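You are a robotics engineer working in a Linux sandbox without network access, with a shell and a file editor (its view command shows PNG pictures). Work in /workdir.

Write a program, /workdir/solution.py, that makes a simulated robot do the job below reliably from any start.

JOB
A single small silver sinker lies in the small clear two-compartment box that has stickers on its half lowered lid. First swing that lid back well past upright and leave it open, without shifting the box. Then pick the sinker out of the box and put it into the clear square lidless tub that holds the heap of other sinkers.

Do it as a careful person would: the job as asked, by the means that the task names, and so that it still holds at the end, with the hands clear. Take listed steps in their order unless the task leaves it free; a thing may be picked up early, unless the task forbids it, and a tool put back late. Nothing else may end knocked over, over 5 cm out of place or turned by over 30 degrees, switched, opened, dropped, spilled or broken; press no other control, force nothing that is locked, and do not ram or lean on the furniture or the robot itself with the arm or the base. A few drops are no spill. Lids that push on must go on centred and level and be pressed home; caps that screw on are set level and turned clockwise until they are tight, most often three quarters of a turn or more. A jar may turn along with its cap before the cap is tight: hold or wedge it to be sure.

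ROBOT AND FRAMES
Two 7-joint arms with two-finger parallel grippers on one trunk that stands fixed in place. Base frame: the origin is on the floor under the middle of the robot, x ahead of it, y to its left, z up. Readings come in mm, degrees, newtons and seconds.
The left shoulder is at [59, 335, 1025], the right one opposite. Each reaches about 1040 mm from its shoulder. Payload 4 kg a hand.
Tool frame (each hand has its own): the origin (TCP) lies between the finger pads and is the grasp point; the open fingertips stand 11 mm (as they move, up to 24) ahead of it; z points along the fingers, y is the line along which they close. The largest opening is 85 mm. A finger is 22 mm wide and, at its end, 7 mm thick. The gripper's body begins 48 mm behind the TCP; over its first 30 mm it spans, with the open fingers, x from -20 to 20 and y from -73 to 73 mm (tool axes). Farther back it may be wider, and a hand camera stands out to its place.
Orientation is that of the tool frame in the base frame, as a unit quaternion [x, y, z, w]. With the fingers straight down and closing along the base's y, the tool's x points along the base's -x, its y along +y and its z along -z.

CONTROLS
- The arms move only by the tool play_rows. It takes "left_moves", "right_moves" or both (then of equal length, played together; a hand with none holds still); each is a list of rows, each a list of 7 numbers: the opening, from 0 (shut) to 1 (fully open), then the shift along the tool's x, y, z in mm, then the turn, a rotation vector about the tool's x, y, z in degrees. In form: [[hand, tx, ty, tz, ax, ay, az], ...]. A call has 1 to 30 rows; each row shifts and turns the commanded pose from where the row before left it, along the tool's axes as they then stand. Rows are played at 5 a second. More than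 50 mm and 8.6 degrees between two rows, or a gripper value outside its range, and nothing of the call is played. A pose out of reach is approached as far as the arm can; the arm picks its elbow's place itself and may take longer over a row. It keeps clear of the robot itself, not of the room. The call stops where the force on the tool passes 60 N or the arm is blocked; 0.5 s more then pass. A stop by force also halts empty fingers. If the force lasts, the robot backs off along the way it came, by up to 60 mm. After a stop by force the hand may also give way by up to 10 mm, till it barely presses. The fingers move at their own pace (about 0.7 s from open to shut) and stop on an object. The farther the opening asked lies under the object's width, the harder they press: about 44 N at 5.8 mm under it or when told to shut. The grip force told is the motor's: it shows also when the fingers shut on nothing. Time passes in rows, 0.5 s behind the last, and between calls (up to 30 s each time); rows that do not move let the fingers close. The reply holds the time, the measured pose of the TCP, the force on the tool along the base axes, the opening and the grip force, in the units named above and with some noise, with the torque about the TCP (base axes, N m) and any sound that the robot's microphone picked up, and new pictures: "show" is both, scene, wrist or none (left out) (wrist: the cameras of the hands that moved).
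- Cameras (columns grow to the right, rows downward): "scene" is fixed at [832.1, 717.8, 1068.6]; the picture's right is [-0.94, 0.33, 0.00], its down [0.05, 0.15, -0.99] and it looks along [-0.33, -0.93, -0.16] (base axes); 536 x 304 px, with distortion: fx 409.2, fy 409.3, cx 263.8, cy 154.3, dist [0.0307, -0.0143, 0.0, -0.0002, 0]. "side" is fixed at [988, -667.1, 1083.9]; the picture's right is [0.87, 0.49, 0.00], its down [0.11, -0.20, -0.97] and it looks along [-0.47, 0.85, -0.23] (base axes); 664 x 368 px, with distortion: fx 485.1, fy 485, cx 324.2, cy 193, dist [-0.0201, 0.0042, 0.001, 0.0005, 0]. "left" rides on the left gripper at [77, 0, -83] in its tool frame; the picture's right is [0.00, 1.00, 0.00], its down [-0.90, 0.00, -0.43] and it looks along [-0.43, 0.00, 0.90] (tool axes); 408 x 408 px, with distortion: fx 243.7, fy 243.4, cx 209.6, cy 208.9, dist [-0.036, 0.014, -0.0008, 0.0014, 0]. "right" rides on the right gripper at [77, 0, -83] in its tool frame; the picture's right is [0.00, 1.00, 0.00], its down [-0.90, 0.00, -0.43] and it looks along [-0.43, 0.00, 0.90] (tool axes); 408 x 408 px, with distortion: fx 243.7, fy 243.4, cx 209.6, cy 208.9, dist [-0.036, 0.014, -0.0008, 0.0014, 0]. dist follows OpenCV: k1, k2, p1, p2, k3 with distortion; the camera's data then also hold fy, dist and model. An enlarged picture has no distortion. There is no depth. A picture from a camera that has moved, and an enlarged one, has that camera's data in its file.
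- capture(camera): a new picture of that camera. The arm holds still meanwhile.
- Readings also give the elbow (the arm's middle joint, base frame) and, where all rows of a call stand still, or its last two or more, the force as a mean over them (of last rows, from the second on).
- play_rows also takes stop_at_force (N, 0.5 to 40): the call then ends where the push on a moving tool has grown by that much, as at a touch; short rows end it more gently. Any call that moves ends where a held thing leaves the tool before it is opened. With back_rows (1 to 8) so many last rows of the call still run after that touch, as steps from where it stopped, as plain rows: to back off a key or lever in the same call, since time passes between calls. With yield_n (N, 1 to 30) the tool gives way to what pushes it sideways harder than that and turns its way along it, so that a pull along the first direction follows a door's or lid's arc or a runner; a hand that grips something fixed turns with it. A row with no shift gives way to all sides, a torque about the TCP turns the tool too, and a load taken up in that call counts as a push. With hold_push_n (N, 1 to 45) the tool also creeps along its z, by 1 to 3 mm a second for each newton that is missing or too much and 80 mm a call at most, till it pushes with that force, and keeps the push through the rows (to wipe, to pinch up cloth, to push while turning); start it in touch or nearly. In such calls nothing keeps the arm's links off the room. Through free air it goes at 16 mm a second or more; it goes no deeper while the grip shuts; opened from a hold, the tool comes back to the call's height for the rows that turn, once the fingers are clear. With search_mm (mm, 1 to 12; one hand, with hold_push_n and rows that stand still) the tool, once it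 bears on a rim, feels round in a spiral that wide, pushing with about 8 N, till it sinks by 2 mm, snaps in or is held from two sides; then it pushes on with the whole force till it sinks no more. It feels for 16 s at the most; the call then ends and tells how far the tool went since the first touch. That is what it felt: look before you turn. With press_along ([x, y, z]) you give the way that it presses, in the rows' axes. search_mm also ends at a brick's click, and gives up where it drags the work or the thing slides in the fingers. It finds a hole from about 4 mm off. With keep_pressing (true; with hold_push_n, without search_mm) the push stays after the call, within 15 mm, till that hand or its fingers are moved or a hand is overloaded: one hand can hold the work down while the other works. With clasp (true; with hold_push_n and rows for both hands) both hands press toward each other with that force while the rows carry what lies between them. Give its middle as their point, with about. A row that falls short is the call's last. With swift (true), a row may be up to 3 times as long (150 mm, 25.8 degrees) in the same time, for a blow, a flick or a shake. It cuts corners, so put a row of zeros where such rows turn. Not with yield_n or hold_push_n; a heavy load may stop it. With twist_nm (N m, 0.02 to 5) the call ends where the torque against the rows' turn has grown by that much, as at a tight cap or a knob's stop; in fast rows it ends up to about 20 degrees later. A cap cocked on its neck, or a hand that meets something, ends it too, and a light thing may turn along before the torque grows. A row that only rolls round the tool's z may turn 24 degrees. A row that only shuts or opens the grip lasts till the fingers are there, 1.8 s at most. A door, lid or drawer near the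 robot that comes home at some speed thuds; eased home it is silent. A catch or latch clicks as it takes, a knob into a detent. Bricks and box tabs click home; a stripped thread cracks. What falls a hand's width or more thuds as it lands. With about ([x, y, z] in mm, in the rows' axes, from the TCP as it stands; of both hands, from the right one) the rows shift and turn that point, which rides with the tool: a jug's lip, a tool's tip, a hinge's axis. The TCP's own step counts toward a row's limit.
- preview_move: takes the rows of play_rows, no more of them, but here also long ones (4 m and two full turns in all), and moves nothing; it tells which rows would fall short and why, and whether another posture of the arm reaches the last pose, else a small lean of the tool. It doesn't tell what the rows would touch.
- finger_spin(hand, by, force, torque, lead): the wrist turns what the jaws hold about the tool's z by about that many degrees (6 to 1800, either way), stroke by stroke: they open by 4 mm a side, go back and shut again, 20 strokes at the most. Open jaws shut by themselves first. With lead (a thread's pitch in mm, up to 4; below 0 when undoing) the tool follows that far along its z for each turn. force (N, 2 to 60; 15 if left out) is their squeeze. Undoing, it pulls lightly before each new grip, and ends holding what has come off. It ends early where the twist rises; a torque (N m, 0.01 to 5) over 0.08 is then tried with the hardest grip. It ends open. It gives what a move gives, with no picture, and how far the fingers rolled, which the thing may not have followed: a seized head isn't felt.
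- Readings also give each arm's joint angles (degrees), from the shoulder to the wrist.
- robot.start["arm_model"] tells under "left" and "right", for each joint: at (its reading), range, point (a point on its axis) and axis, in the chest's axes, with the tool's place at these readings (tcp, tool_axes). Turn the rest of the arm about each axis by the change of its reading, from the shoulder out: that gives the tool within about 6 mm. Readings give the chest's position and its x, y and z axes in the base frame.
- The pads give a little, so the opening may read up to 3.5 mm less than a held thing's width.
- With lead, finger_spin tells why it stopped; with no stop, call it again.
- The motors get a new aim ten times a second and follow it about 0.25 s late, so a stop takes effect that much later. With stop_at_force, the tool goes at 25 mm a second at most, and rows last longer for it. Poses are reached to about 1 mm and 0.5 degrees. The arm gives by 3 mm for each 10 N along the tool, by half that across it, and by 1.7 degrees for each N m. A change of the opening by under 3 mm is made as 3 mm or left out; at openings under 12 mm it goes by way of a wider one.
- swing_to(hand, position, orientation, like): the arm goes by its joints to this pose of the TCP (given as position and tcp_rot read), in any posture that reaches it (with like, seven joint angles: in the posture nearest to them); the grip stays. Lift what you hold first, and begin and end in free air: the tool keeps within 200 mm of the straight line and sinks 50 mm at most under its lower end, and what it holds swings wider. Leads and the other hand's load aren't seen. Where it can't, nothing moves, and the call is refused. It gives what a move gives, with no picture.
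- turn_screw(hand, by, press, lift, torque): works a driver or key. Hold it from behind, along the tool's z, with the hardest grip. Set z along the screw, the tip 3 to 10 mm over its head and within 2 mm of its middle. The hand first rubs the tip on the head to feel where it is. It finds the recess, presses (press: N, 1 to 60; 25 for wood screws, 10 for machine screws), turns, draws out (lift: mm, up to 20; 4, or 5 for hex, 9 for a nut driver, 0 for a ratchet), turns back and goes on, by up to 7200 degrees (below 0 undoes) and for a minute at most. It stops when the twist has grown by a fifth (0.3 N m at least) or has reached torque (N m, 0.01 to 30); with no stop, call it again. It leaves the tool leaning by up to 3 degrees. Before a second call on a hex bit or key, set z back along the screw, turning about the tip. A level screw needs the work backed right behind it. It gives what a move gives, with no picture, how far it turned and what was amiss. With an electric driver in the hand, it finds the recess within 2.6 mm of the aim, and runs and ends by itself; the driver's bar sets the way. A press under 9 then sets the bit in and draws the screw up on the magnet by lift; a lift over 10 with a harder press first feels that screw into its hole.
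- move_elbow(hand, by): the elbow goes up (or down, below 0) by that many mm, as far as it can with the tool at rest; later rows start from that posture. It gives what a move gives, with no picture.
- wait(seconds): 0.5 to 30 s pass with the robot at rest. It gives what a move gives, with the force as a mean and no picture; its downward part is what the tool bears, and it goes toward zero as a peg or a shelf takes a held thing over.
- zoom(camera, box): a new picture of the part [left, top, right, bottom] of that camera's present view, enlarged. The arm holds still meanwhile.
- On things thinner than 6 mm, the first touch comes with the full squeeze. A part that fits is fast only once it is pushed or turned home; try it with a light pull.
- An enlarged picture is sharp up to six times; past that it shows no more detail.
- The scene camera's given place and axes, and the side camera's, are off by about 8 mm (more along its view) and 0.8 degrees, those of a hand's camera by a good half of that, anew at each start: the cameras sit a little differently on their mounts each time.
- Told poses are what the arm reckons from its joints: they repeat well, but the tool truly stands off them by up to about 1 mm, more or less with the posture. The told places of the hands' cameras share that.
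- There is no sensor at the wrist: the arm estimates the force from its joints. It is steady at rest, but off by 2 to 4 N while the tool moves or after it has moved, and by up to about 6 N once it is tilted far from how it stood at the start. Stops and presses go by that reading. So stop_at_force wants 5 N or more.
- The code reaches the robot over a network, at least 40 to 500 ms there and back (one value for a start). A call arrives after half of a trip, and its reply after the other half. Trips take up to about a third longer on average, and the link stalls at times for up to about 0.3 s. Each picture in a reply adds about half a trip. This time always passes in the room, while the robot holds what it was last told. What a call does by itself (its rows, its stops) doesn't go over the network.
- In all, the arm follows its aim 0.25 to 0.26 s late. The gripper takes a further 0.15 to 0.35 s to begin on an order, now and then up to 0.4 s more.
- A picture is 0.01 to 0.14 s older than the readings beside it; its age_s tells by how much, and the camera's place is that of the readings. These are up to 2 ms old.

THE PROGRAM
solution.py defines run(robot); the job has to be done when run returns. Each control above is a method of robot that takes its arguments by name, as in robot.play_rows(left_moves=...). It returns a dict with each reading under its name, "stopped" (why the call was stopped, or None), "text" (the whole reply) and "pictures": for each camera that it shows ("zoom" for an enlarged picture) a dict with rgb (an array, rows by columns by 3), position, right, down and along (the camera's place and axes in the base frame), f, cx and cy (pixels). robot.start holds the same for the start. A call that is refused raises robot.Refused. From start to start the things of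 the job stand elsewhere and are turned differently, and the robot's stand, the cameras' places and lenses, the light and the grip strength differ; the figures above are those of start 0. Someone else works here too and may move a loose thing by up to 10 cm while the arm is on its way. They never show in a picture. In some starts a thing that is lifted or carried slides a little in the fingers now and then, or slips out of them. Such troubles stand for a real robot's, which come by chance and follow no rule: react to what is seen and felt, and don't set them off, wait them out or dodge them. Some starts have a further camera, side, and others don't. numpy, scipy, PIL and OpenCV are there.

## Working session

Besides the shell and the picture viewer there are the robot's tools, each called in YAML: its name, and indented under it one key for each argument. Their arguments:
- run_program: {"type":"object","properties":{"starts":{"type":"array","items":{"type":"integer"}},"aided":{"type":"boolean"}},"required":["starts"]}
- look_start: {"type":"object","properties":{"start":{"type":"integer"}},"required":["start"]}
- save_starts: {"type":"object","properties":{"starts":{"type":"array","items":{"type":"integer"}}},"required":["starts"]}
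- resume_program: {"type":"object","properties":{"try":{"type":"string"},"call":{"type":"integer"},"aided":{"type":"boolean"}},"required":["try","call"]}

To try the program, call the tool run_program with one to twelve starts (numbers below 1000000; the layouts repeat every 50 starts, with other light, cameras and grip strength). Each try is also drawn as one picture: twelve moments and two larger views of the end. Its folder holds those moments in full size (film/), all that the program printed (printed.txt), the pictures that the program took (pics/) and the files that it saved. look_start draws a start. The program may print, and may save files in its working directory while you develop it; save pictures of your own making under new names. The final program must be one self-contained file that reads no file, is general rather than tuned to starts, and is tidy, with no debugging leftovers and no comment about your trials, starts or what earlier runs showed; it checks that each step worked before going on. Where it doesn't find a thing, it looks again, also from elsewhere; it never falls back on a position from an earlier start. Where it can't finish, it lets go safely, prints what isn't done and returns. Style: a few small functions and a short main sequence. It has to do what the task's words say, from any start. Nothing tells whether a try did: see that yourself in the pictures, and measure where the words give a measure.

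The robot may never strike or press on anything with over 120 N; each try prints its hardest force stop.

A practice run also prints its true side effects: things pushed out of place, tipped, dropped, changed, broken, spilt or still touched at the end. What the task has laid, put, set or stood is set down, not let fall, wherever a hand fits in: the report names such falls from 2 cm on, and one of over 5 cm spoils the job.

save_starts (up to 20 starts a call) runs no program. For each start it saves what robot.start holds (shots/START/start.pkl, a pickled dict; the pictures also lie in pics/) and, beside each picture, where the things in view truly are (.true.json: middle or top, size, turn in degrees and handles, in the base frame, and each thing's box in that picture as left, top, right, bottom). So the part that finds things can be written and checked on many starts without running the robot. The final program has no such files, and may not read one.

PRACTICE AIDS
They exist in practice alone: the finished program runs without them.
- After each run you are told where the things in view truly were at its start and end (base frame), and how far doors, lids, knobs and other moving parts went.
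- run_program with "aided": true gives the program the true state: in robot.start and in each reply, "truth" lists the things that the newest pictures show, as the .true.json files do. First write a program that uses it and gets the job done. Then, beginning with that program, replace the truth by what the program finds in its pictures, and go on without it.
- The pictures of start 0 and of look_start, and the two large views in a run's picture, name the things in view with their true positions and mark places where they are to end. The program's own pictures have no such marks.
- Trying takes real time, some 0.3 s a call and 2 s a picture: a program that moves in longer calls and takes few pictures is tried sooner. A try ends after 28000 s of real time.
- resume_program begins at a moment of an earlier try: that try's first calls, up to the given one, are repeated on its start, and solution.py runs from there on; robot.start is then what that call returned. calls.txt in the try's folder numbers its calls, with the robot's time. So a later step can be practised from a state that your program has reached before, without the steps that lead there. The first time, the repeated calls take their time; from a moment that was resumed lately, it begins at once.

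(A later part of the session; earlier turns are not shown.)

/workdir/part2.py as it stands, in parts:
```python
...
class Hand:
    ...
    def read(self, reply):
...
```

```bash
cd /workdir && cat part2.py
```

```text
# ---------------------------------------------------------------- the hands

def tool_axes(azimuth, tilt):
    """Fingers down and tilted toward the azimuth, the jaws level, the camera on the upper side."""
    return Rotation.from_euler("ZYX", [azimuth, -tilt, 180], degrees=True).as_matrix()


def tip_over(point, azimuth, tilt):
    """Where the middle of the fingertips is when their lowest edge is at this point."""
    return point + tool_axes(azimuth, tilt) @ [HALF_PAD, 0, 0]


class Hand:
    """One arm. Its poses are given as the middle of the fingertips, an azimuth and a tilt."""

    def __init__(self, robot, name):
        self.robot, self.name, self.side = robot, name, 1 if name == "left" else -1
        self.shoulder = SHOULDER * [1, self.side, 1]
        self.opening, self.holding = FULL_GAP, None  # holding: where the held sinker was taken from
        self.read(robot.start)
        self.wide = robot.start["pictures"][name]
        self.camera_axes = self.axes.T @ np.column_stack([self.wide[k] for k in ("right", "down", "along")])
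        self.camera_place = self.axes.T @ (self.wide["position"] - self.tcp)

    def read(self, reply):
        self.axes = Rotation.from_quat(reply[self.name + "_tcp_rot"]).as_matrix()
        self.tcp = np.array(reply[self.name + "_position"], float)
        self.tip = self.tcp + TIP * self.axes[:, 2]
        self.edge = self.tip - HALF_PAD * self.axes[:, 0]
        self.gap = reply[self.name + "_finger_gap"]
        self.tilt = np.degrees(np.arctan2(self.axes[2, 0], -self.axes[2, 2]))
        middle = -40 * self.side  # of the azimuths that the wrist can roll through
        self.azimuth = (np.degrees(np.arctan2(self.axes[0, 1], -self.axes[1, 1])) - middle + 180) % 360 - 180 + middle
        if self.holding and self.gap < SINKER[1]:
            self.holding = None
            raise Slipped("the sinker slipped from the fingers")

    def play(self, rows, **options):
        reply = self.robot.play_rows(**{self.name + "_moves": [[self.opening / FULL_GAP, *row] for row in rows]}, **options)
        self.read(reply)
        if reply["stopped"] and self.holding:
            self.read(self.robot.wait(seconds=1.0))  # emptied fingers shut meanwhile
        return reply["stopped"]

    def follow(self, poses, step=30.0, **options):
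        """Pass through poses (x, y, z, azimuth, tilt) in straight lines; gives why it stopped, if it did."""
        rows, tcp, axes, last = [], self.tcp, self.axes, np.r_[self.tip, self.azimuth, self.tilt]
        for pose in poses:
            count = int(max(np.linalg.norm((pose - last)[:3]) / step, np.linalg.norm((pose - last)[3:]) / 7)) + 1
            for between in np.linspace(last, pose, count + 1)[1:]:
                turned = tool_axes(*between[3:])
                shifted = between[:3] - TIP * turned[:, 2]
                rows.append(np.r_[axes.T @ (shifted - tcp), Rotation.from_matrix(axes.T @ turned).as_rotvec(True)].tolist())
                tcp, axes = shifted, turned
            last = pose
        for first in range(0, len(rows), 30):
            stopped = self.play(rows[first:first + 30], **options)
            if stopped:
                return stopped
        return None

    def go(self, tip, azimuth=None, tilt=None, step=30.0):
        """Move through free air."""
        pose = np.r_[tip, self.azimuth if azimuth is None else azimuth, self.tilt if tilt is None else tilt]
        stopped = self.follow([pose], step)
        if stopped and "held thing" in stopped:
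            stopped = self.follow([pose], step)
        if stopped or np.linalg.norm(self.tip - tip) > 12:
            raise Failed(f"the {self.name} hand could not get to {np.round(tip)}")

    def swing(self, tip, azimuth, tilt):
        """Go to a pose high over the table and into the working posture, whatever the arm's posture was."""
        axes = tool_axes(azimuth, tilt)
        try:
            self.read(self.robot.swing_to(hand=self.name, position=(tip - TIP * axes[:, 2]).tolist(),
                                          orientation=Rotation.from_matrix(axes).as_quat().tolist(), like=POSTURE))
        except self.robot.Refused:
            self.go(tip, azimuth, tilt)

    def lower(self, tip, beyond=0.0):
        """Sink to a place, at last straight down and if asked beyond it; gives whether a touch ended that."""
        for force in (5, 8, 11):  # a light touch on the way can be the force reading's own drift
            above = 0.6 * max(self.tip[2] - tip[2], 0)
            way = [np.r_[tip + height * UP, self.azimuth, self.tilt] for height in (above, -beyond)]
            touched = self.follow(way, 1.5 if beyond else 5, stop_at_force=force)
            if not touched or self.tip[2] < tip[2] + 2:
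                break
        return bool(touched)

    def feel_down(self, tip):
        """Sink until the fingers touch something; gives whether they did at about this place."""
        return self.lower(tip, 8) and abs(self.tip[2] - tip[2]) < 5

    def grip(self, opening):
        self.opening = opening
        self.play([[0.0] * 6] * 2)

    def let_go(self):
        self.holding = None
        self.grip(20)

    def reaches(self, tip, azimuth, tilt):
        return np.linalg.norm(tip - HAND * tool_axes(azimuth, tilt)[:, 2] - self.shoulder) < ARM

    def least_tilt(self, tip, azimuth, least=0):
        return next((t for t in range(least, 70) if self.reaches(tip, azimuth, t)), 70)

    def can_grip(self, point):
        return self.least_tilt(point, self.bearing(point)) < 45 and point[0] > 400

    def bearing(self, point):
        return np.degrees(np.arctan2(*(point - self.shoulder)[1::-1]))

    def view(self, picture):
        view = View(picture, self.axes @ self.camera_axes, self.tcp + self.axes @ self.camera_place)
        view.hide(self.tcp + finger_outline(self.gap) @ self.axes.T)
        return view

    def look(self, point=None, half=0.0):
        """A new view; with a point, an enlarged one of that many mm round it."""
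        self.read(self.robot.wait(seconds=0.5))
        if point is None:
            return self.view(self.robot.capture(camera=self.name)["pictures"][self.name])
        wide, size = self.view(self.wide), np.array(self.wide["rgb"].shape[1::-1])
        reach = int(np.clip(half / wide.pixel_size(point), size.min() / 10, size.min() / 2))
        middle = np.clip(wide.pixels(point), reach, size - reach).astype(int)
        box = np.r_[middle - reach, middle + reach].tolist()
        return self.view(self.robot.zoom(camera=self.name, box=box)["pictures"]["zoom"])

    def face(self, point, distance, azimuth=None, tilt=25):
        """Bring the camera to that distance from the point, which then shows clear of the fingers."""
        azimuth = self.bearing(point) if azimuth is None else azimuth
        offset = self.camera_place + distance * self.camera_axes @ unit(np.array([0, -0.2, 1])) - [0, 0, TIP]
        while tilt < 60 and not self.reaches(point - tool_axes(azimuth, tilt) @ offset, azimuth, tilt):
            tilt += 2
        self.go(point - tool_axes(azimuth, tilt) @ offset, azimuth, tilt)

    def calibrate(self, view):
        """Correct the camera's place on the hand from a view of the fingers; gives whether that worked."""
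        place, sharpness = true_mount(View(view.picture, self.camera_axes, self.camera_place), self.gap)
        if sharpness > 0.45:
            self.camera_place = place
        return sharpness > 0.45

    def rise(self, height):
        if self.edge[2] < height:
            tip = self.tip + (height - self.edge[2]) * UP
            self.go(tip, tilt=max(self.tilt, self.least_tilt(tip, self.azimuth)), step=10)

    def park(self):
        self.go(self.shoulder + [420, 0, 0], 0, 25)


# ---------------------------------------------------------------- looking for things

def survey(hands):
    """Calibrate both cameras and get a first sight of the box and the tub."""
    best = {model.name: (0.0, None) for model in (HALF_SHUT_BOX, SINKER_TUB)}
    calibrated = set()
    for x, y in ((540, 180), (640, 150), (450, 150), (560, 400)):
        for hand in hands:
            hand.swing([x, hand.side * y, TABLE + 270], 0, 35)
            view = hand.look()
            if hand not in calibrated and hand.calibrate(view):
                calibrated.add(hand)
            for model in (HALF_SHUT_BOX, SINKER_TUB):
                match = sight(hand.view(view.picture), model, TABLE)
                best[model.name] = max(best[model.name], match, key=lambda m: m[0])
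        if len(calibrated) == len(hands) and all(quality > SURE for quality, _ in best.values()):
            break
    if len(calibrated) < len(hands):
        raise Failed("a hand camera does not show its fingers")
    for name, (quality, _) in best.items():
        if quality < MAYBE:
            raise Failed(f"the {name} was not found")
    return [pose for _, pose in best.values()]


def find(hand, model, last):
    """Measure a thing from close by where it was last seen; if it isn't there, look round for it."""
    for dx, dy, distance in ((0, 0, CLOSE), (0, 0, 380), (-120, 0, 380), (0, 150, 380), (0, -150, 380), (120, 0, 380)):
        pose = last._replace(x=last.x + dx, y=last.y + dy)
        for _ in range(3):
            hand.face(pose.at(BOX[2] * UP), distance)
            looked_at, (quality, pose) = pose, sight(hand.look(), model, last.z)
            if quality < MAYBE:
                break
            if quality > SURE and distance == CLOSE and np.linalg.norm(pose.at() - looked_at.at()) < 25:
                return pose
            distance = CLOSE
    raise Failed(f"the {model.name} was not found again")


def still_there(hand, model, pose):
    """The thing's pose as the hand sees it now, or None if it isn't where it was."""
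    _, like, now = judge(hand.look(), model, pose)
    return now if like > ALIKE and np.linalg.norm(now.at() - pose.at()) < 8 else None


def sinker_near(hand, point, half, possible=lambda point: True):
    """The likeliest sinker within half mm of a point on a surface: its score and its pose, or None."""
    spots = sinker_spots(hand.look(point, half + 16), point, half)
    return next((spot for spot in spots if possible(spot[1].at())), (0.0, None))


def find_sinker(hand, box, tub, last):
    """Look in the box from several sides, and over the table round where the sinker last was."""
    def in_box(point):
        return box.covers(point, BOX[:2] - 2)

    def on_table(point):
        return not in_box(point) and not tub.covers(point, TUB[:2] - 3) and hand.can_grip(point)

    def box_look(turn):
        return box.at(FLOOR * UP), hand.bearing(box.at()) + turn, in_box

    shifts = sorted(np.mgrid[-180:181:90, -180:181:90].reshape(2, -1).T, key=np.linalg.norm)
    tiles = [(np.r_[last[:2] + shift, box.z], None, on_table) for shift in shifts[:21]]
    best = (0.0, None)
    for point, azimuth, possible in [box_look(0)] + tiles[:9] + [box_look(-35), box_look(35)] + tiles[9:]:
        if best[0] < PLAIN and hand.can_grip(point):
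            hand.face(point, CLOSE + 20, azimuth)
            best = max(best, sinker_near(hand, point, 66, possible), key=lambda spot: spot[0])
    return best[1]


# ---------------------------------------------------------------- the lid

def hold_box(hand, box):
    """Press the box down by its front rim, from the side; gives its pose."""
    hand.grip(0)
    for _ in range(4):
        box = find(hand, HALF_SHUT_BOX, box)
        azimuth, spot = box.yaw - hand.side * 60, box.at([-BOX[0], hand.side * 35, BOX[2]])
        hand.go(tip_over(spot + 70 * UP, azimuth, 45) - 30 * tool_axes(azimuth, 45)[:, 2], azimuth, 45)
        seen = still_there(hand, HALF_SHUT_BOX, box)
        if seen:
            tip = tip_over(seen.at([-BOX[0], hand.side * 35, BOX[2]]), azimuth, 45)
            hand.go(tip + 12 * UP, azimuth, 45)
            if still_there(hand, HALF_SHUT_BOX, seen) and hand.feel_down(tip):
                seen = seen._replace(z=hand.edge[2] - BOX[2])
                hand.go(hand.tip - 4 * UP)
                return seen
        hand.rise(box.z + 130)
    raise Failed("the box could not be held down")


def swing_lid(hand, box):
    """Put the shut fingertips under the lid, beside its clasp, and lead it back; gives the box's pose."""
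    azimuth = box.yaw - hand.side * 20
    tilt = hand.least_tilt(box.at(on_lid(OPEN, 74, hand.side * 30)), azimuth, 45)
    corners = np.array([(x, y, 0) for x in (-HALF_PAD, HALF_PAD) for y in (-7, 7)]) @ tool_axes(azimuth, tilt).T

    def under(angle, radius, lift):
        spot, outside = (box.at(on_lid(angle, radius, hand.side * 30, h)) for h in (lift, lift + 1))
        return np.r_[spot - (corners @ (outside - spot)).max() * (outside - spot), azimuth, tilt]

    hand.grip(0)
    viewpoint = box.at([-110, hand.side * 70, 160])
    hand.go(viewpoint, azimuth, tilt)
    for force in (15, 25, 40):
        start = under(box.lid, LID + 30, -12)
        hand.go(start[:3], azimuth, tilt)
        arc = [under(box.lid, 74, -12)] + [under(a, 74, 4) for a in np.arange(box.lid, OPEN + 1, 4)]
        hand.follow(arc, stop_at_force=force)
        hand.go(hand.tip + 60 * unit(UP - hand.axes[:, 2]))
        hand.go(viewpoint, azimuth, 35)
        box = still_there(hand, OPEN_BOX, box) or box
        if box.lid > OPEN - 25:
            return box
    raise Failed("the lid could not be swung back")


def open_lid(holder, opener, box):
    opener.park()
    box = hold_box(holder, box)
    box = swing_lid(opener, box)
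    holder.rise(box.z + 90)
    opener.park()
    return box


# ---------------------------------------------------------------- the sinker's way

def wall_points(box, tub):
    """Points all over the walls, the divider and the lid that the fingers must keep off."""
    def fence(pose, lines):
        tops = np.concatenate([np.linspace(a, b, 42) for a, b in lines])
        return pose.at(np.concatenate([tops * [1, 1, k] for k in np.linspace(0.15, 1, 7)]))

    divider = [(-BOX[0], DIVIDER, BOX[2]), (BOX[0], DIVIDER, BOX[2])]
    lid = [on_lid(box.lid, r, y) for r in np.linspace(0, LID, 16) for y in np.linspace(-BOX[1], BOX[1], 22)]
    return np.concatenate([fence(box, rectangle(*BOX, 0) + [divider]), fence(tub, rectangle(*TUB, 0)), box.at(lid)])


def clearance(walls, tip, axes, opening):
    """How far the fingers, with their knuckles, keep off the walls in this pose."""
    x, y, z = ((walls - tip) @ axes).T
    knuckle = np.maximum(-z - 36, 0)
    return np.max([np.abs(x) - HALF_PAD - np.minimum(knuckle, 9),
                   np.abs(y) - opening / 2 - FINGER - 2 * knuckle, z], 0).min() - WALL


def approaches(hand, sinker):
    """The azimuths from which the hand gets to the sinker, each with its least tilt and its axes."""
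    for azimuth in range(-90, 91, 10):
        tilt = hand.least_tilt(sinker.at(50 * UP), azimuth)
        if tilt < 45:
            yield azimuth, tilt, tool_axes(azimuth, tilt)


Grasp = namedtuple("Grasp", "azimuth tilt width offset")  # offset leads from the sinker to the fingertips


def plan_grasp(hand, sinker, walls):
    """A grasp that keeps off the walls, tilts little and meets the sinker squarely, or None."""
    options = []
    for azimuth, tilt, axes in approaches(hand, sinker):
        c, s = cos_sin(sinker.yaw - azimuth)
        width = 2 * np.hypot(SINKER[0] * s, SINKER[1] * c)
        lead = min(20 / max(tilt, 1), 3.5) - 1 + 3 * abs(c * s)  # tilted pads reach down at their rear edge only
        for aside in (0, -2.5, 2.5):
            offset = tip_over(np.r_[-lead * np.array(cos_sin(azimuth)), 0], azimuth, tilt) + aside * axes[:, 1]
            room = clearance(walls, sinker.at() + offset, axes, width + WIDE)
            cost = tilt + 6 * max(0, 4 - room) + 30 * s * s + 60 * (c * s) ** 2 + abs(aside)
            if room > -1:
                options.append((cost + 0.01 * abs(azimuth + hand.side * 40), Grasp(azimuth, tilt, width, offset)))
    return min(options, key=lambda option: option[0])[1] if options else None


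def plan_roll(hand, sinker, walls):
    """The longest stroke of the shut fingers' ends that rolls the sinker away from the walls."""
    away = (sinker.at() - walls)[walls[:, 2] < sinker.z + 15] * [1, 1, 0]
    way, options = unit(np.linalg.norm(away, axis=1) ** -4 @ away), []
    for azimuth, tilt, axes in approaches(hand, sinker):
        along = way @ axes * [1, 1, 0]
        for spot in np.mgrid[-9:9.1, -5:5.1, 0:1].reshape(3, -1).T:  # where the ends touch the sinker
            tip = sinker.at(SINKER[1] * (UP - axes[:, 2])) - axes @ spot
            length = min(12, *((END + np.sign(along) * spot) / (np.abs(along) + 1e-9))[:2] - 1)
            if tip[2] - HALF_PAD * axes[2, 0] > sinker.z + 0.8 and clearance(walls, tip, axes, 0) > -1:
                options.append((length - 0.05 * tilt, (azimuth, tilt, tip, length * (way + axes @ along))))
    if not options:
        raise Failed("the fingers do not get to the sinker where it lies")
    return max(options, key=lambda option: option[0])[1]


def roll_out(hands, sinker, walls):
    """With the nearer hand, roll a sinker that lies too near a wall to be gripped."""
    hand, other = sorted(hands, key=lambda hand: np.linalg.norm(sinker.at() - hand.shoulder))
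    other.park()
    hand.grip(0)
    hand.face(sinker.at(), CLOSE)
    _, seen = sinker_near(hand, sinker.at(), 7)
    if seen:
        azimuth, tilt, tip, stroke = plan_roll(hand, seen, walls + seen.at() - sinker.at())
        inward = 8 * unit(stroke * [1, 1, 0])
        hand.go(tip + inward + CARRY * UP, azimuth, tilt)
        if not hand.lower(tip + inward + 5 * UP) and hand.feel_down(tip):
            hand.go(hand.tip + stroke - 0.7 * UP, step=2)
        hand.rise(sinker.z + 90)
    hand.park()


def pick(hand, sinker, grasp):
    """One try to grip the sinker, with the fingertips on its ground, and to lift it; gives whether it is held."""
    carry = sinker.z + CARRY - FLOOR
    hand.grip(grasp.width + WIDE)
    hand.go(sinker.at((CARRY + 2) * UP) + grasp.offset, grasp.azimuth, grasp.tilt)
    _, sinker = sinker_near(hand, sinker.at(), 7)
    if sinker and not hand.lower(sinker.at(8 * UP) + grasp.offset):
        _, sinker = sinker_near(hand, sinker.at(), 4)
        if sinker:
            hand.lower(sinker.at(3 * UP) + grasp.offset)
            hand.grip(grasp.width + NARROW)  # so the fingers hardly drag the box as they shut
            if hand.feel_down(sinker.at() + grasp.offset):
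                hand.grip(0)
                if 5 < hand.gap < 2 * SINKER[0] + 2:
                    hand.holding = (hand.tip, hand.azimuth, hand.tilt)
                else:
                    hand.grip(grasp.width + WIDE)
    hand.rise(carry)
    return hand.holding is not None


def deliver(hand, tub):
    """Carry the sinker low to the tub's middle and set it down on the heap."""
    for _ in range(4):
        azimuth, over = hand.bearing(tub.at()), tub.at(CARRY * UP)
        tilt = hand.least_tilt(over + 20 * UP, azimuth, 20)
        hand.go(tip_over(over, azimuth, tilt), azimuth, tilt, step=15)
        seen = still_there(hand, SINKER_TUB, tub)
        if seen:
            heap = seen.at((FLOOR + 2 * SINKER[1] + 2) * UP)
            hand.lower(tip_over(heap, azimuth, tilt))
            if hand.edge[2] < heap[2] + 8 and still_there(hand, SINKER_TUB, seen):
                hand.let_go()
                return
            hand.rise(over[2])
        tub = find(hand, SINKER_TUB, tub)
    raise Failed("the sinker could not be set down in the tub")


def move_sinker(hand, other, box, tub):
    """Bring the sinker into the tub, picking it up again if it slips on the way."""
    lost_at = None
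    for _ in range(10):
        hand.rise(box.z + 90)
        tub, box = find(hand, SINKER_TUB, tub), find(hand, OPEN_BOX, box)
        sinker = find_sinker(hand, box, tub, box.at() if lost_at is None else lost_at)
        if not sinker and lost_at is not None and tub.covers(lost_at, TUB[:2] + 20):
            return
        if not sinker:
            raise Failed("the sinker was not found")
        walls = wall_points(box, tub)
        grasp = plan_grasp(hand, sinker, walls)
        try:
            if not grasp:
                roll_out((hand, other), sinker, walls)
            elif pick(hand, sinker, grasp):
                return deliver(hand, tub)
        except Slipped:
            lost_at = hand.tip
            if tub.covers(lost_at, TUB[:2] - 20) and still_there(hand, SINKER_TUB, tub):
                return
    raise Failed("the sinker could not be picked up")


def check_end(hand, box):
    hand.rise(box.z + 90)
    hand.grip(0)
    if hand.gap > SINKER[1]:
        raise Failed("something is still between the fingers")
    if find(hand, OPEN_BOX, box).lid < OPEN - 35:
        raise Failed("the lid has not stayed open")


def withdraw(hand):
    """Put a sinker that is still held back where it came from, and take the hand away."""
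    if hand.holding:
        tip, azimuth, tilt = hand.holding
        hand.go(tip + 2 * CARRY * UP, azimuth, tilt)
        hand.lower(tip)
        hand.let_go()
    hand.rise(TABLE + 130)
    hand.park()


def run(robot):
    hands = Hand(robot, "left"), Hand(robot, "right")
    try:
        box, tub = survey(hands)
        picker, opener = sorted(hands, key=lambda hand: max(
            np.linalg.norm(thing.at() - hand.shoulder) for thing in (box, tub)))
        box = open_lid(picker, opener, box)
        move_sinker(picker, opener, box, tub)
        check_end(picker, box)
        print("Done: the lid is open and the sinker is in the tub.")
    except (Failed, robot.Refused) as why:
        print("Not done:", why)
    for hand in hands:
        try:
            withdraw(hand)
        except (Failed, robot.Refused) as why:
            print(f"The {hand.name} hand is not clear:", why)
```

```bash
cd /workdir && cat devlog.py wall_dev.py tmp_dev.py; cat short.sh tail.sh vlog.py mk_sk.py t_sk3.py
```

```text
# ======== development logging
import pickle as _pk
np.set_printoptions(suppress=True, precision=1, linewidth=200)
_LOG = []; _T = {}; _S = {}
_NAMES = {'labelled sorting box lid': 'lid', 'labelled sorting box': 'box', 'spare sinker': 'sinker', 'sinker tub': 'tub'}
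class _Spy:
    def __init__(s, robot): s._r = robot; s.start = robot.start; s.Refused = robot.Refused
    def __getattr__(s, k):
        f = getattr(s._r, k)
        def g(**kw):
            try: r = f(**kw)
            except s.Refused as e: print('      REFUSED', k, e); raise
            if k == 'swing_to': print('      swung', np.array(r[kw['hand'] + '_joint angles']), r[kw['hand'] + '_elbow'])
            if 'time' in r: _S['t'] = r['time']
            for h in ('left', 'right'):
                if h + '_joint angles' in r: _S.setdefault(h, []).append(r[h + '_joint angles'])
            if r.get('pictures') and 'truth' in r:
                _T.clear(); _T.update({_NAMES[t['name']]: t for t in r['truth'] if t['name'] in _NAMES})
            if r.get('stopped'): print('      stop:', r['stopped'][:90], r.get('time'))
            return r
        return g
def _tr():
    return ' '.join('%s%s/%s' % (k, [int(x) for x in t['centre']], t.get('now', t.get('yaw'))) for k, t in _T.items())
def _fmt(o):
    if isinstance(o, Grasp): return 'Grasp(%d,%d,%.1f,%s)' % o
    if isinstance(o, Pose): return str(np.array(o))
    if isinstance(o, (tuple, list)): return '(' + ', '.join(map(_fmt, o)) + ')'
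    if isinstance(o, (float, np.floating)): return '%.2f' % o
    return str(o)
import sys as _sys
_look = Hand.look
def _look2(self, *a):
    v = _look(self, *a)
    fr = _sys._getframe(1); tag = fr.f_code.co_name + '<' + fr.f_back.f_code.co_name + '<' + fr.f_back.f_back.f_code.co_name
    tag = '<'.join(x for x in tag.split('<') if x != '_w')
    _LOG.append(dict(tag=tag, side=self.name, pic=v.picture, axes=self.axes, tcp=self.tcp, cam_axes=self.camera_axes, cam_place=self.camera_place, gap=self.gap, truth=dict(_T), args=a))
    print('  #%d %s %s t=%s edge %s az %.0f tilt %.0f gap %.1f | %s' % (len(_LOG) - 1, self.name[0], tag, _S.get('t'), self.edge, self.azimuth, self.tilt, self.gap, _tr()))
    return v
Hand.look = _look2
def _wrap(name, show=lambda a, r: _fmt(r), cond=lambda: True, owner=None):
    f = getattr(owner, name) if owner else globals()[name]
    def _w(*a, **k):
        r = f(*a, **k)
        if _sys._getframe(1).f_code.co_name != 'sight': print('     ', name, show(a, r))
        return r
    if owner: setattr(owner, name, _w)
    else: globals()[name] = _w
_wrap('sight', lambda a, r: a[1].name[:6] + ' ' + _fmt(r)); _wrap('judge'); _wrap('true_mount'); _wrap('plan_grasp')
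_wrap('sinker_spots', lambda a, r: _fmt(r[:3])); _wrap('pick'); _wrap('feel_down', lambda a, r: '%s off %s at %s' % (r, a[0].tip - a[1], a[0].edge), owner=Hand)
_wrap('grip', lambda a, r: 'to %.1f gap %.1f edge %s' % (a[1], a[0].gap, a[0].edge), owner=Hand)
_run = run
_wrap('plan_roll')
def run(robot):
    try: _run(_Spy(robot))
    finally: _pk.dump(_LOG, open('log.pkl', 'wb'))
    for h in ('left', 'right'): print('joints', h, np.min(_S[h][1:], 0), np.max(_S[h][1:], 0))
    print(' ' * 3000)

_ms = move_sinker
def move_sinker(hand, other, box, tub):
    hand.rise(box.z + 90)
    box = find(hand, OPEN_BOX, box)
    sign = SIGN(box)
    az = -hand.side * 75; start = box.at([-sign * 16, -33, FLOOR + 1.8]); tilt = hand.least_tilt(start + [45, 0, 50], az)
    hand.grip(0)
    hand.go(tip_over(start + 50 * UP, az, tilt), az, tilt)
    hand.lower(tip_over(start, az, tilt))
    hand.go(hand.tip + [sign * 41.5, 0, 0], step=6)
    hand.go(hand.tip - [sign * 8, 0, 0]); hand.rise(box.z + 90)
    print('   PUSHED', sign)
    return _ms(hand, other, box, tub)
SIGN = lambda box: 1
#!/bin/bash
grep -v '^\s*$' runs/$1/printed.txt | sed -e 's/lid\[[^]]*\]/lid/' -e 's/still_there/st/' -e 's/sinker_near/sn/' -e 's/move_sinker/ms/' -e 's/stopped in row//' -e 's/the force on the tool changed by as much as was asked/touch/' | cut -c1-210
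#!/bin/bash
./short.sh $1 | sed -n '/PUSHED/,$p' | grep -v -e 'tub of' -e 'grip to 0.0 gap 0.0' -e '^joints' -e 'stop: .*touch' -e 'sight opened' -e 'judge' -e 'find<ms' -e 'st<deliver' | sed -e 's/tub\[[^ ]* [^ ]* [^ ]*//' -e 's/lid\/[0-9.]* //' | cut -c1-150
import pickle,sys,cv2,numpy as np
from mont import mont
def load(run): return pickle.load(open(f'runs/{run}/log.pkl','rb'))
def view(e,G):
    v=G['View'](e['pic'], e['axes']@e['cam_axes'], e['tcp']+e['axes']@e['cam_place'])
    v.hide(e['tcp']+G['finger_outline'](e['gap'])@e['axes'].T); return v
if __name__=='__main__':
    L=load(sys.argv[1]); idx=[int(x) for x in sys.argv[2].split(',')] if len(sys.argv)>2 and sys.argv[2]!='all' else range(len(L))
    cols=int(sys.argv[3]) if len(sys.argv)>3 else 4
    sz=int(sys.argv[4]) if len(sys.argv)>4 else 408
    ims=[cv2.resize(np.ascontiguousarray(L[i]['pic']['rgb'][...,::-1]),(sz,sz),interpolation=cv2.INTER_AREA) for i in idx]
    mont(ims,cols,'v/a.png',1.0,labels=['%d %s'%(i,L[i]['tag'][:28]) for i in idx])
import sys,glob,os,pickle,numpy as np
exec(open('part1.py').read()); exec(open('part2.py').read())
from vlog import *
D=[]
for r in [r for a in sys.argv[1:] for r in sorted(glob.glob('runs/'+a))]:
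    if not os.path.exists(r+'/log.pkl'): continue
    L=load(os.path.basename(r)); tub=None; seen=set(); last=None
    for i,e in enumerate(L):
        if 'tub' in e['truth']: t=e['truth']['tub']; tub=Pose(*t['centre'],t['yaw'])
        last=e['truth'].get('sinker',last)
        if not e['args'] or last is None: continue
        mid,half=e['args']; key=(tuple(np.round(np.array(mid)[:2]/20)),int(half),round(np.degrees(np.arctan2(e['axes'][0,1],-e['axes'][1,1]))/15),tuple(last['centre']),round(e['tcp'][2]/20))
        if key in seen: continue
        seen.add(key); D.append(dict(run=r[5:],i=i,e={k:e[k] for k in ('pic','axes','tcp','cam_axes','cam_place','gap')},mid=np.array(mid),half=half-16,T=last,tub=tub))
pickle.dump(D,open('v/sk.pkl','wb')); print(len(D))
import sys,pickle,numpy as np,time
exec(open('part1.py').read())
from vlog import view
from multiprocessing import Pool
cv2.setNumThreads(1)
np.set_printoptions(suppress=True,precision=2,linewidth=200)
FAINT=0.05
if len(sys.argv)>1: exec(open(sys.argv[1]).read())
if len(sys.argv)>2: exec(sys.argv[2])
D=pickle.load(open('v/sk.pkl','rb'))
def one(k):
    d=D[k]; v=view(d['e'],globals()); c=np.array(d['T']['centre'],float); half=max(d['half'],9)
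    sp=sinker_spots(v,d['mid'],half)
    t=[s for s in sp if np.hypot(*(s[1].at()-c)[:2])<5.5]; f=[s for s in sp if np.hypot(*(s[1].at()-c)[:2])>=9 and not (d['tub'] and d['tub'].covers(s[1].at(),TUB[:2]-3))]
    u,w=v.pixels(c); inside=np.abs(c-d['mid'])[:2].max()<half-3 and 20<u<388 and 20<w<388 and np.isfinite(v.sample(v.hidden,c[None]))[0]
    return (t[0][0] if t else 0) if inside else np.nan,f[0][0] if f else 0,*((t[0][1].at()-c)[:2] if t and inside else (np.nan,np.nan)),((t[0][1].yaw-d['T']['yaw']+90)%180-90 if t and inside else np.nan),*(f[0][1][:2] if f else (0,0))
t0=time.time(); A=np.array(Pool(2).map(one,range(len(D))),float)
for h in sorted({d['half'] for d in D}):
    m=np.array([d['half']==h for d in D]); a=A[m]
    print(h,m.sum(),'true',np.sort(a[:,0])[:6],'med %.2f'%np.nanmedian(a[:,0]),'false',np.sort(a[:,1])[-6:],'err mean',np.nanmean(a[:,2:5],0),'max',np.nanmax(np.abs(a[:,2:5]),0))
if '-v' in sys.argv:
    for k in list(np.argsort(np.nan_to_num(A[:,0],nan=9))[:6])+list(np.argsort(-A[:,1])[:8]): print(k,D[k]['run'],D[k]['i'],D[k]['half'],A[k])
print('%.0fs'%(time.time()-t0))
```

```bash
cd /workdir && cat part1.py part2.py devlog.py > solution.py && python -c "import ast;ast.parse(open('solution.py').read())" && ls runs | tail -20
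```

```text
011_start32
011_start33
011_start77
012_start33
012_start83
013_start33
014_start101
014_start109
014_start122
014_start132
014_start133
014_start83
015_start109
016_start109
017_start133
018_start133
019_start133
020_start109
020_start124
020_start133
```

run_program:
  starts: [150,161,172,182]

```text
start 150: the program ran to its end; ended at 136 s after 66 calls; force stops 0; side effects: none; picture: runs/021_start150/film.png
truly, at the start (base frame, mm): labelled sorting box lid middle [767.0, 70.0, 826.0], turned to 44.9 degrees (shut 0.0, open 182.0); sinker tub middle [698.0, -131.0, 778.0], turned -149.0 degrees; sinker middle [658.0, -115.0, 767.0], turned -166.0 degrees; sinker middle [661.0, -128.0, 767.0], turned 12.0 degrees; sinker middle [659.0, -101.0, 767.0], turned -67.0 degrees; sinker middle [671.0, -145.0, 767.0], turned -167.0 degrees; sinker middle [673.0, -133.0, 767.0], turned 20.0 degrees; sinker middle [671.0, -99.0, 767.0], turned 3.0 degrees; sinker middle [676.0, -119.0, 767.0], turned -152.0 degrees; sinker middle [683.0, -150.0, 767.0], turned 17.0 degrees; sinker middle [674.0, -87.0, 767.0], turned -120.0 degrees; sinker middle [679.0, -106.0, 767.0], turned 25.0 degrees; sinker middle [686.0, -127.0, 767.0], turned -57.0 degrees; sinker middle [691.0, -158.0, 767.0], turned 44.0 degrees; sinker middle [684.0, -90.0, 767.0], turned 85.0 degrees; sinker middle [699.0, -162.0, 767.0], turned 64.0 degrees
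truly, at the end (base frame, mm): labelled sorting box lid middle [838.0, 69.0, 803.0], turned to 157.2 degrees (shut 0.0, open 182.0); spare sinker middle [698.0, -135.0, 767.0], turned -11.0 degrees; sinker tub middle [698.0, -131.0, 778.0], turned -149.0 degrees; sinker middle [671.0, -145.0, 767.0], turned -167.0 degrees; sinker middle [661.0, -128.0, 767.0], turned 12.0 degrees; sinker middle [683.0, -150.0, 767.0], turned 17.0 degrees; sinker middle [691.0, -158.0, 767.0], turned 44.0 degrees; sinker middle [673.0, -133.0, 767.0], turned 20.0 degrees; sinker middle [699.0, -162.0, 767.0], turned 64.0 degrees; sinker middle [658.0, -115.0, 767.0], turned -166.0 degrees; sinker middle [717.0, -172.0, 767.0], turned -160.0 degrees; sinker middle [676.0, -119.0, 767.0], turned -152.0 degrees; sinker middle [712.0, -161.0, 767.0], turned 2.0 degrees; sinker middle [686.0, -127.0, 767.0], turned -57.0 degrees; sinker middle [659.0, -101.0, 767.0], turned -67.0 degrees; sinker middle [703.0, -143.0, 767.0], turned -164.0 degrees
truly, parts that move: labelled sorting box lid turns from 0 (shut) to 182 (open) degrees: 44.9 at the start, 44.9 to 157.2 on the way, 157.2 at the end

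start 161: the program ran to its end; ended at 323 s after 182 calls; force stops 0; side effects: none; picture: runs/021_start161/film.png
truly, at the start (base frame, mm): labelled sorting box lid middle [817.0, 120.0, 826.0], turned to 44.9 degrees (shut 0.0, open 182.0); spare sinker middle [800.0, 87.0, 767.0], turned -90.0 degrees; sinker tub middle [789.0, -73.0, 778.0], turned -3.0 degrees; sinker middle [745.0, -67.0, 767.0], turned -126.0 degrees; sinker middle [754.0, -82.0, 767.0], turned 179.0 degrees; sinker middle [765.0, -112.0, 767.0], turned -78.0 degrees; sinker middle [765.0, -96.0, 767.0], turned 64.0 degrees; sinker middle [746.0, -48.0, 767.0], turned -115.0 degrees; sinker middle [756.0, -59.0, 767.0], turned -43.0 degrees; sinker middle [777.0, -115.0, 767.0], turned -129.0 degrees; sinker middle [776.0, -102.0, 767.0], turned 26.0 degrees; sinker middle [767.0, -73.0, 767.0], turned -61.0 degrees; sinker middle [784.0, -123.0, 767.0], turned 26.0 degrees; sinker middle [776.0, -88.0, 767.0], turned 118.0 degrees; sinker middle [758.0, -37.0, 767.0], turned -130.0 degrees; sinker middle [765.0, -47.0, 767.0], turned -107.0 degrees
truly, at the end (base frame, mm): labelled sorting box lid middle [890.0, 122.0, 804.0], turned to 155.6 degrees (shut 0.0, open 182.0); spare sinker middle [765.0, 86.0, 767.0], turned -89.0 degrees; sinker tub middle [789.0, -73.0, 778.0], turned -3.0 degrees
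truly, parts that move: labelled sorting box lid turns from 0 (shut) to 182 (open) degrees: 44.9 at the start, 44.8 to 155.6 on the way, 155.6 at the end

start 172: the program ran to its end; ended at 178 s after 67 calls; force stops 0; side effects: none; picture: runs/021_start172/film.png
truly, at the start (base frame, mm): labelled sorting box lid middle [767.0, 120.0, 826.0], turned to 44.9 degrees (shut 0.0, open 182.0); sinker tub middle [658.0, -78.0, 778.0], turned -33.0 degrees; sinker middle [615.0, -83.0, 767.0], turned -108.0 degrees; sinker middle [629.0, -119.0, 767.0], turned -4.0 degrees; sinker middle [626.0, -86.0, 767.0], turned 35.0 degrees; sinker middle [632.0, -97.0, 767.0], turned -4.0 degrees; sinker middle [623.0, -69.0, 767.0], turned 149.0 degrees; sinker middle [623.0, -51.0, 767.0], turned -156.0 degrees; sinker middle [628.0, -61.0, 767.0], turned 156.0 degrees; sinker middle [644.0, -106.0, 767.0], turned 142.0 degrees; sinker middle [649.0, -127.0, 767.0], turned 50.0 degrees; sinker middle [640.0, -85.0, 767.0], turned 89.0 degrees; sinker middle [639.0, -67.0, 767.0], turned -91.0 degrees; labelled sorting box middle [749.0, 120.0, 775.0], turned -90.0 degrees; sinker middle [636.0, -50.0, 767.0], turned -72.0 degrees; sinker middle [657.0, -103.0, 767.0], turned -36.0 degrees
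truly, at the end (base frame, mm): labelled sorting box lid middle [839.0, 120.0, 804.0], turned to 156.6 degrees (shut 0.0, open 182.0); spare sinker middle [663.0, -75.0, 767.0], turned -59.0 degrees; sinker tub middle [658.0, -78.0, 778.0], turned -33.0 degrees; sinker middle [629.0, -119.0, 767.0], turned -4.0 degrees; sinker middle [649.0, -127.0, 767.0], turned 50.0 degrees; sinker middle [627.0, -109.0, 767.0], turned -159.0 degrees; sinker middle [618.0, -101.0, 767.0], turned -107.0 degrees; sinker middle [641.0, -117.0, 767.0], turned 119.0 degrees; sinker middle [662.0, -121.0, 767.0], turned -50.0 degrees; sinker middle [644.0, -106.0, 767.0], turned 142.0 degrees; sinker middle [632.0, -97.0, 767.0], turned -4.0 degrees; sinker middle [615.0, -83.0, 767.0], turned -108.0 degrees; sinker middle [626.0, -86.0, 767.0], turned 35.0 degrees; sinker middle [657.0, -103.0, 767.0], turned -36.0 degrees; sinker middle [671.0, -113.0, 767.0], turned 128.0 degrees; sinker middle [640.0, -85.0, 767.0], turned 89.0 degrees
truly, parts that move: labelled sorting box lid turns from 0 (shut) to 182 (open) degrees: 44.9 at the start, 44.8 to 156.6 on the way, 156.6 at the end; pliers handle turns from 0 (shut) to 28 (open) degrees: 0 at the start, 0 to 0 on the way, 0 at the end

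start 182: the program ran to its end; ended at 158 s after 77 calls; force stops 0; side effects: none; picture: runs/021_start182/film.png
truly, at the start (base frame, mm): labelled sorting box lid middle [767.0, 120.0, 826.0], turned to 44.9 degrees (shut 0.0, open 182.0); spare sinker middle [750.0, 87.0, 767.0], turned -90.0 degrees; sinker tub middle [714.0, -53.0, 778.0], turned -124.0 degrees; sinker middle [671.0, -56.0, 767.0], turned -141.0 degrees; sinker middle [679.0, -66.0, 767.0], turned 37.0 degrees; sinker middle [666.0, -42.0, 767.0], turned -42.0 degrees; sinker middle [695.0, -78.0, 767.0], turned -142.0 degrees; sinker middle [692.0, -66.0, 767.0], turned 45.0 degrees; sinker middle [676.0, -35.0, 767.0], turned 28.0 degrees; sinker middle [689.0, -51.0, 767.0], turned -127.0 degrees; sinker middle [708.0, -77.0, 767.0], turned 42.0 degrees; sinker middle [674.0, -23.0, 767.0], turned -95.0 degrees; sinker middle [687.0, -38.0, 767.0], turned 50.0 degrees; sinker middle [701.0, -55.0, 767.0], turned -33.0 degrees; sinker middle [718.0, -80.0, 767.0], turned 69.0 degrees; sinker middle [684.0, -22.0, 767.0], turned 110.0 degrees
truly, at the end (base frame, mm): labelled sorting box lid middle [839.0, 121.0, 803.0], turned to 157.1 degrees (shut 0.0, open 182.0); spare sinker middle [717.0, -60.0, 767.0], turned 51.0 degrees; sinker tub middle [714.0, -53.0, 778.0], turned -124.0 degrees; sinker middle [679.0, -66.0, 767.0], turned 37.0 degrees; sinker middle [695.0, -78.0, 767.0], turned -142.0 degrees; sinker middle [671.0, -56.0, 767.0], turned -141.0 degrees; sinker middle [692.0, -66.0, 767.0], turned 45.0 degrees; labelled sorting box middle [749.0, 120.0, 775.0], turned -90.0 degrees; sinker middle [708.0, -77.0, 767.0], turned 42.0 degrees
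truly, parts that move: labelled sorting box lid turns from 0 (shut) to 182 (open) degrees: 44.9 at the start, 44.8 to 157.1 on the way, 157.1 at the end
```

```bash
cd /workdir && ./short.sh 021_start161 | cut -c1-170 | head -120
```

```text
      swung [-33.8  27.8 -86.1 108.9  65.7  59.  -77.1] [212.1, 446.0, 1400.0]
  #0 l survey<run<run t=14.1 edge [ 530.5  179.7 1023.7] az -0 tilt 35 gap 85.2 | 
      true_mount ([ 77.2   2.4 -85.9], 0.82)
      sight box wi (0.71, [800.7 117.2 761.8  -0.   45. ])
      sight tub of (0.62, [788.2 -74.2 765.  176.6   0. ])
      swung [-34.2  27.8 -86.3 108.9  65.6  58.8 -77.4] [211.0, -447.0, 1399.9]
  #1 r survey<run<run t=32.6 edge [ 531.  -180.1 1023.9] az -0 tilt 35 gap 85.2 | 
      true_mount ([ 75.7   2.1 -82.1], 0.83)
      sight box wi (0.26, [793.9 -90.6 759.9  86.9  42. ])
      sight tub of (0.69, [788.8 -73.3 762.1 176.7   0. ])
      grip to 0.0 gap 0.0 edge [ 530.6  179.6 1023.6]
  #2 l find<hold_box<open_lid t=46.9 edge [726.2 142.  890.7] az -16 tilt 25 gap 0.0 | 
      sight box wi (0.53, [801.6 118.8 763.4  -0.1  45. ])
  #3 l st<hold_box<open_lid t=53.2 edge [746.9 171.6 884.5] az -60 tilt 45 gap 0.0 | 
      judge (0.61, 0.69, [801.1 120.5 762.5   0.2  45. ])
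  #4 l st<hold_box<open_lid t=57.3 edge [756.7 156.1 803.9] az -60 tilt 45 gap 0.0 | 
      judge (0.71, 0.64, [800.5 120.4 761.8   0.3  45. ])
      stop:  13 (left hand): touch; the  61.3
      feel_down True off [-0.   0.3 -1.4] at [756.9 155.7 791.1]
      grip to 0.0 gap 0.0 edge [ 469.1 -334.9 1020.5]
  #5 r st<swing_lid<open_lid t=85.8 edge [682.9  47.9 914.5] az 20 tilt 35 gap 0.0 | 
      judge (0.78, 0.70, [801.  119.9 761.    0.7 159. ])
  #6 l find<ms<run t=98.9 edge [721.2 -32.7 891.2] az -30 tilt 25 gap 0.0 | 
      sight tub of (0.64, [790.1 -73.7 762.6 176.9   0. ])
  #7 l find<ms<run t=103.8 edge [725.3 144.1 889.4] az -16 tilt 25 gap 0.0 | 
      sight opened (0.68, [801.6 120.2 762.5   0.9 159. ])
  #8 l sn<find_sinker<ms t=109.3 edge [723.5 143.8 884.8] az -16 tilt 25 gap 0.0 | 
      sinker_spots ((0.53, [765.6  87.2 765.5  90.    0. ]))
      plan_grasp Grasp(0,7,14.0,[ 9.1 -0.   1.3])
      grip to 24.0 gap 24.0 edge [723.5 143.8 884.8]
  #9 l sn<pick t=115.4 edge [764.   87.3 813.2] az -0 tilt 7 gap 24.0 | 
      sinker_spots ((0.29, [772.6  89.2 765.5  80.    0. ]))
  #10 l sn<pick t=119.9 edge [770.9  89.4 773.1] az -0 tilt 7 gap 24.0 | 
      sinker_spots ((0.44, [774.6  89.7 765.5  90.    0. ]))
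      grip to 18.0 gap 18.0 edge [772.7  89.6 768.5]
      stop:  8 (left hand): touch; the c 125.7
      feel_down True off [-0.2  0.  -1.4] at [772.5  89.7 764. ]
      grip to 0.0 gap 0.0 edge [772.5  89.8 763.9]
      grip to 24.0 gap 24.0 edge [772.6  89.8 764. ]
      pick False
  #11 l find<ms<run t=136.6 edge [722.6 -33.2 892.1] az -29 tilt 25 gap 24.0 | 
      sight tub of (0.68, [789.6 -73.5 762.6 177.3   0. ])
  #12 l find<ms<run t=142.1 edge [728.1 143.2 891.4] az -17 tilt 25 gap 24.0 | 
      sight opened (0.70, [801.7 119.4 762.8   1.  162. ])
  #13 l sn<find_sinker<ms t=146.4 edge [723.4 144.5 884.3] az -16 tilt 25 gap 24.0 | 
      sinker_spots ((0.52, [765.2  85.9 765.8  90.    0. ]))
      plan_grasp Grasp(0,7,14.0,[ 9.1 -0.   1.3])
      grip to 24.0 gap 24.0 edge [723.  145.3 883.8]
  #14 l sn<pick t=152.6 edge [764.2  85.3 814.3] az 0 tilt 7 gap 24.0 | 
      sinker_spots ()
      pick False
  #15 l find<ms<run t=157.9 edge [722.4 -33.6 890.2] az -29 tilt 25 gap 24.0 | 
      sight tub of (0.66, [789.7 -73.7 762.7 177.1   0. ])
  #16 l find<ms<run t=162.5 edge [726.4 143.6 892.1] az -16 tilt 25 gap 24.0 | 
      sight opened (0.70, [801.5 119.2 763.1   0.8 162. ])
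  #17 l sn<find_sinker<ms t=166.8 edge [723.8 143.9 884.7] az -16 tilt 25 gap 24.0 | 
      sinker_spots ((0.54, [765.   85.7 766.1  90.    0. ]))
      plan_grasp Grasp(0,7,14.0,[ 9.1 -0.   1.3])
      grip to 24.0 gap 24.0 edge [723.8 143.9 884.7]
  #18 l sn<pick t=172.2 edge [763.4  85.9 814. ] az -0 tilt 7 gap 24.0 | 
      sinker_spots ()
      pick False
  #19 l find<ms<run t=177.5 edge [723.1 -33.9 892.8] az -29 tilt 25 gap 24.0 | 
      sight tub of (0.66, [789.7 -73.6 762.4 176.9   0. ])
  #20 l find<ms<run t=182.0 edge [727.1 143.  891.8] az -17 tilt 25 gap 24.0 | 
      sight opened (0.71, [801.8 119.2 763.1   1.  162. ])
  #21 l sn<find_sinker<ms t=186.2 edge [723.6 144.2 884.5] az -16 tilt 25 gap 24.0 | 
      sinker_spots ((0.52, [765.3  85.7 766.1  90.    0. ]))
      plan_grasp Grasp(0,7,14.0,[ 9.1 -0.   1.3])
      grip to 24.0 gap 24.0 edge [723.6 144.2 884.6]
  #22 l sn<pick t=191.8 edge [763.7  85.8 813.5] az -0 tilt 7 gap 24.0 | 
      sinker_spots ()
      pick False
  #23 l find<ms<run t=197.4 edge [722.4 -33.5 891.9] az -29 tilt 25 gap 24.0 | 
      sight tub of (0.66, [789.5 -73.9 762.7 176.8   0. ])
  #24 l find<ms<run t=202.1 edge [727.6 143.9 891.9] az -16 tilt 25 gap 24.0 | 
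      sight opened (0.70, [801.7 119.5 763.1   0.9 162. ])
  #25 l sn<find_sinker<ms t=206.5 edge [723.3 144.4 884.2] az -16 tilt 25 gap 24.0 | 
      sinker_spots ((0.54, [765.2  86.  766.1  90.    0. ]))
      plan_grasp Grasp(0,7,14.0,[ 9.1 -0.   1.3])
      grip to 24.0 gap 24.0 edge [723.3 144.3 884.2]
  #26 l sn<pick t=211.8 edge [763.1  85.9 814.6] az -0 tilt 7 gap 24.0 | 
      sinker_spots ()
      pick False
  #27 l find<ms<run t=217.2 edge [722.5 -34.8 891.6] az -29 tilt 25 gap 24.0 | 
      sight tub of (0.66, [789.5 -73.6 762.7 177.    0. ])
  #28 l find<ms<run t=221.9 edge [727.5 143.5 891.4] az -16 tilt 25 gap 24.0 | 
      sight opened (0.71, [801.8 119.4 763.1   1.  162. ])
  #29 l sn<find_sinker<ms t=226.4 edge [723.3 144.6 885. ] az -16 tilt 25 gap 24.0 | 
      sinker_spots ((0.53, [765.3  85.9 766.1  90.    0. ]))
      plan_grasp Grasp(0,7,14.0,[ 9.1 -0.   1.3])
      grip to 24.0 gap 24.0 edge [723.3 144.6 885. ]
  #30 l sn<pick t=231.8 edge [763.9  85.2 814. ] az 0 tilt 7 gap 24.0 | 
      sinker_spots ()
      pick False
  #31 l find<ms<run t=237.1 edge [721.9 -33.9 891.3] az -29 tilt 25 gap 24.0 | 
      sight tub of (0.68, [790.  -74.1 762.8 176.9   0. ])
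  #32 l find<ms<run t=241.9 edge [728.  143.1 891.1] az -16 tilt 25 gap 24.0 | 
      sight opened (0.71, [801.8 119.7 762.9   1.  162. ])
  #33 l sn<find_sinker<ms t=246.6 edge [723.4 144.5 884.4] az -16 tilt 25 gap 24.0 | 
      sinker_spots ((0.54, [765.3  85.7 765.9  90.    0. ]))
      plan_grasp Grasp(0,7,14.0,[ 9.1 -0.   1.3])
      grip to 24.0 gap 24.0 edge [723.4 144.5 884.5]
  #34 l sn<pick t=252.2 edge [763.   85.7 813.4] az -0 tilt 7 gap 24.0 | 
      sinker_spots ()
      pick False
  #35 l find<ms<run t=257.6 edge [722.8 -34.2 891.9] az -29 tilt 25 gap 24.0 | 
      sight tub of (0.66, [789.9 -73.7 762.8 177.1   0. ])
  #36 l find<ms<run t=262.3 edge [728.4 143.7 892.3] az -17 tilt 25 gap 24.0 | 
      sight opened (0.71, [801.5 119.5 762.9   0.9 162. ])
  #37 l sn<find_sinker<ms t=266.9 edge [723.  143.9 884.3] az -16 tilt 25 gap 24.0 | 
      sinker_spots ((0.57, [765.5  86.  765.9  90.    0. ]))
      plan_grasp Grasp(0,7,14.0,[ 9.1 -0.   1.3])
      grip to 24.0 gap 24.0 edge [723.1 144.  884.3]
  #38 l sn<pick t=272.2 edge [763.9  85.9 814.4] az 0 tilt 7 gap 24.0 | 
      sinker_spots ()
      pick False
  #39 l find<ms<run t=277.5 edge [721.8 -33.2 892.1] az -29 tilt 25 gap 24.0 | 
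      sight tub of (0.68, [789.4 -73.6 762.6 177.    0. ])
  #40 l find<ms<run t=282.1 edge [727.7 142.6 891.1] az -16 tilt 25 gap 24.0 | 
```

```bash
cd /workdir && ./short.sh 021_start182 | cut -c1-170 | sed -n '20,80p'
```

```text
      sight box wi (0.55, [749.5 120.3 761.    0.6  45. ])
  #6 l st<hold_box<open_lid t=66.6 edge [694.7 173.4 882. ] az -60 tilt 45 gap 0.0 | 
      judge (0.67, 0.71, [749.6 121.  761.2  -0.2  45. ])
  #7 l st<hold_box<open_lid t=69.3 edge [705.4 155.6 803.2] az -60 tilt 45 gap 0.0 | 
      judge (0.71, 0.67, [748.9 120.7 759.7   0.6  45. ])
      stop:  14 (left hand): touch; the  73.1
      feel_down True off [ 0.2  0.4 -1.9] at [705.9 156.6 789.3]
      grip to 0.0 gap 0.0 edge [ 468.2 -334.5 1020.8]
  #8 r st<swing_lid<open_lid t=96.7 edge [630.9  49.  912.5] az 20 tilt 35 gap 0.0 | 
      judge (0.79, 0.76, [748.9 118.9 760.1   0.9 159. ])
  #9 l find<ms<run t=107.7 edge [645.3 -13.1 897.7] az -31 tilt 25 gap 0.0 | 
      sight tub of (0.75, [713.2 -52.8 760.5  56.5   0. ])
  #10 l find<ms<run t=112.6 edge [674.4 139.2 900.6] az -17 tilt 25 gap 0.0 | 
      sight opened (0.74, [748.9 120.1 760.6   0.9 162. ])
  #11 l sn<find_sinker<ms t=117.4 edge [670.8 144.6 892.3] az -17 tilt 25 gap 0.0 | 
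      sinker_spots ((0.54, [748.9  88.1 763.6  90.    0. ]))
      plan_grasp Grasp(-80,7,7.3,[ 1.5 -8.4  1.3])
      grip to 17.3 gap 16.9 edge [671.3 144.6 892.1]
  #12 l sn<pick t=123.4 edge [747.8  90.9 811.6] az -80 tilt 7 gap 16.9 | 
      sinker_spots ((0.45, [748.9  88.1 763.6  90.    0. ]))
  #13 l sn<pick t=127.5 edge [748.6  90.1 772. ] az -80 tilt 7 gap 16.9 | 
      sinker_spots ((0.59, [749.4  89.1 763.6 100.    0. ]))
      grip to 11.3 gap 10.8 edge [749.2  91.7 765.8]
      stop:  7 (left hand): touch; the c 132.4
      feel_down True off [-0.1  0.2 -1.4] at [748.8  91.6 762.3]
      grip to 0.0 gap 7.2 edge [748.8  91.6 762.4]
      pick True
  #14 l st<deliver<ms t=139.9 edge [713.  -51.9 806.9] az -31 tilt 20 gap 7.2 | 
      judge (0.39, 0.64, [713.4 -53.1 760.4  56.6   0. ])
  #15 l st<deliver<ms t=143.6 edge [713.2 -53.4 772.7] az -31 tilt 20 gap 7.2 | 
      judge (0.35, 0.67, [713.4 -53.  760.3  56.5   0. ])
      grip to 20.0 gap 20.5 edge [713.2 -53.4 772.7]
      grip to 0.0 gap 0.0 edge [712.9 -53.7 850.7]
  #16 l find<check_end<run t=152.4 edge [674.7 141.1 899.5] az -18 tilt 25 gap 0.0 | 
      sight opened (0.73, [748.6 120.2 760.7   0.8 162. ])
Done: the lid is open and the sinker is in the tub.
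joints left [ -76.2   28.  -103.7   17.9   46.3   42.7  -77.5] [ 12.3  89.8 -60.7 112.9  79.9  90.3  52.8]
joints right [ -70.5   27.7 -109.4   45.3   20.    43.1  -91.8] [ 14.4  77.9 -41.2 113.1 107.9  79.8 144. ]
```

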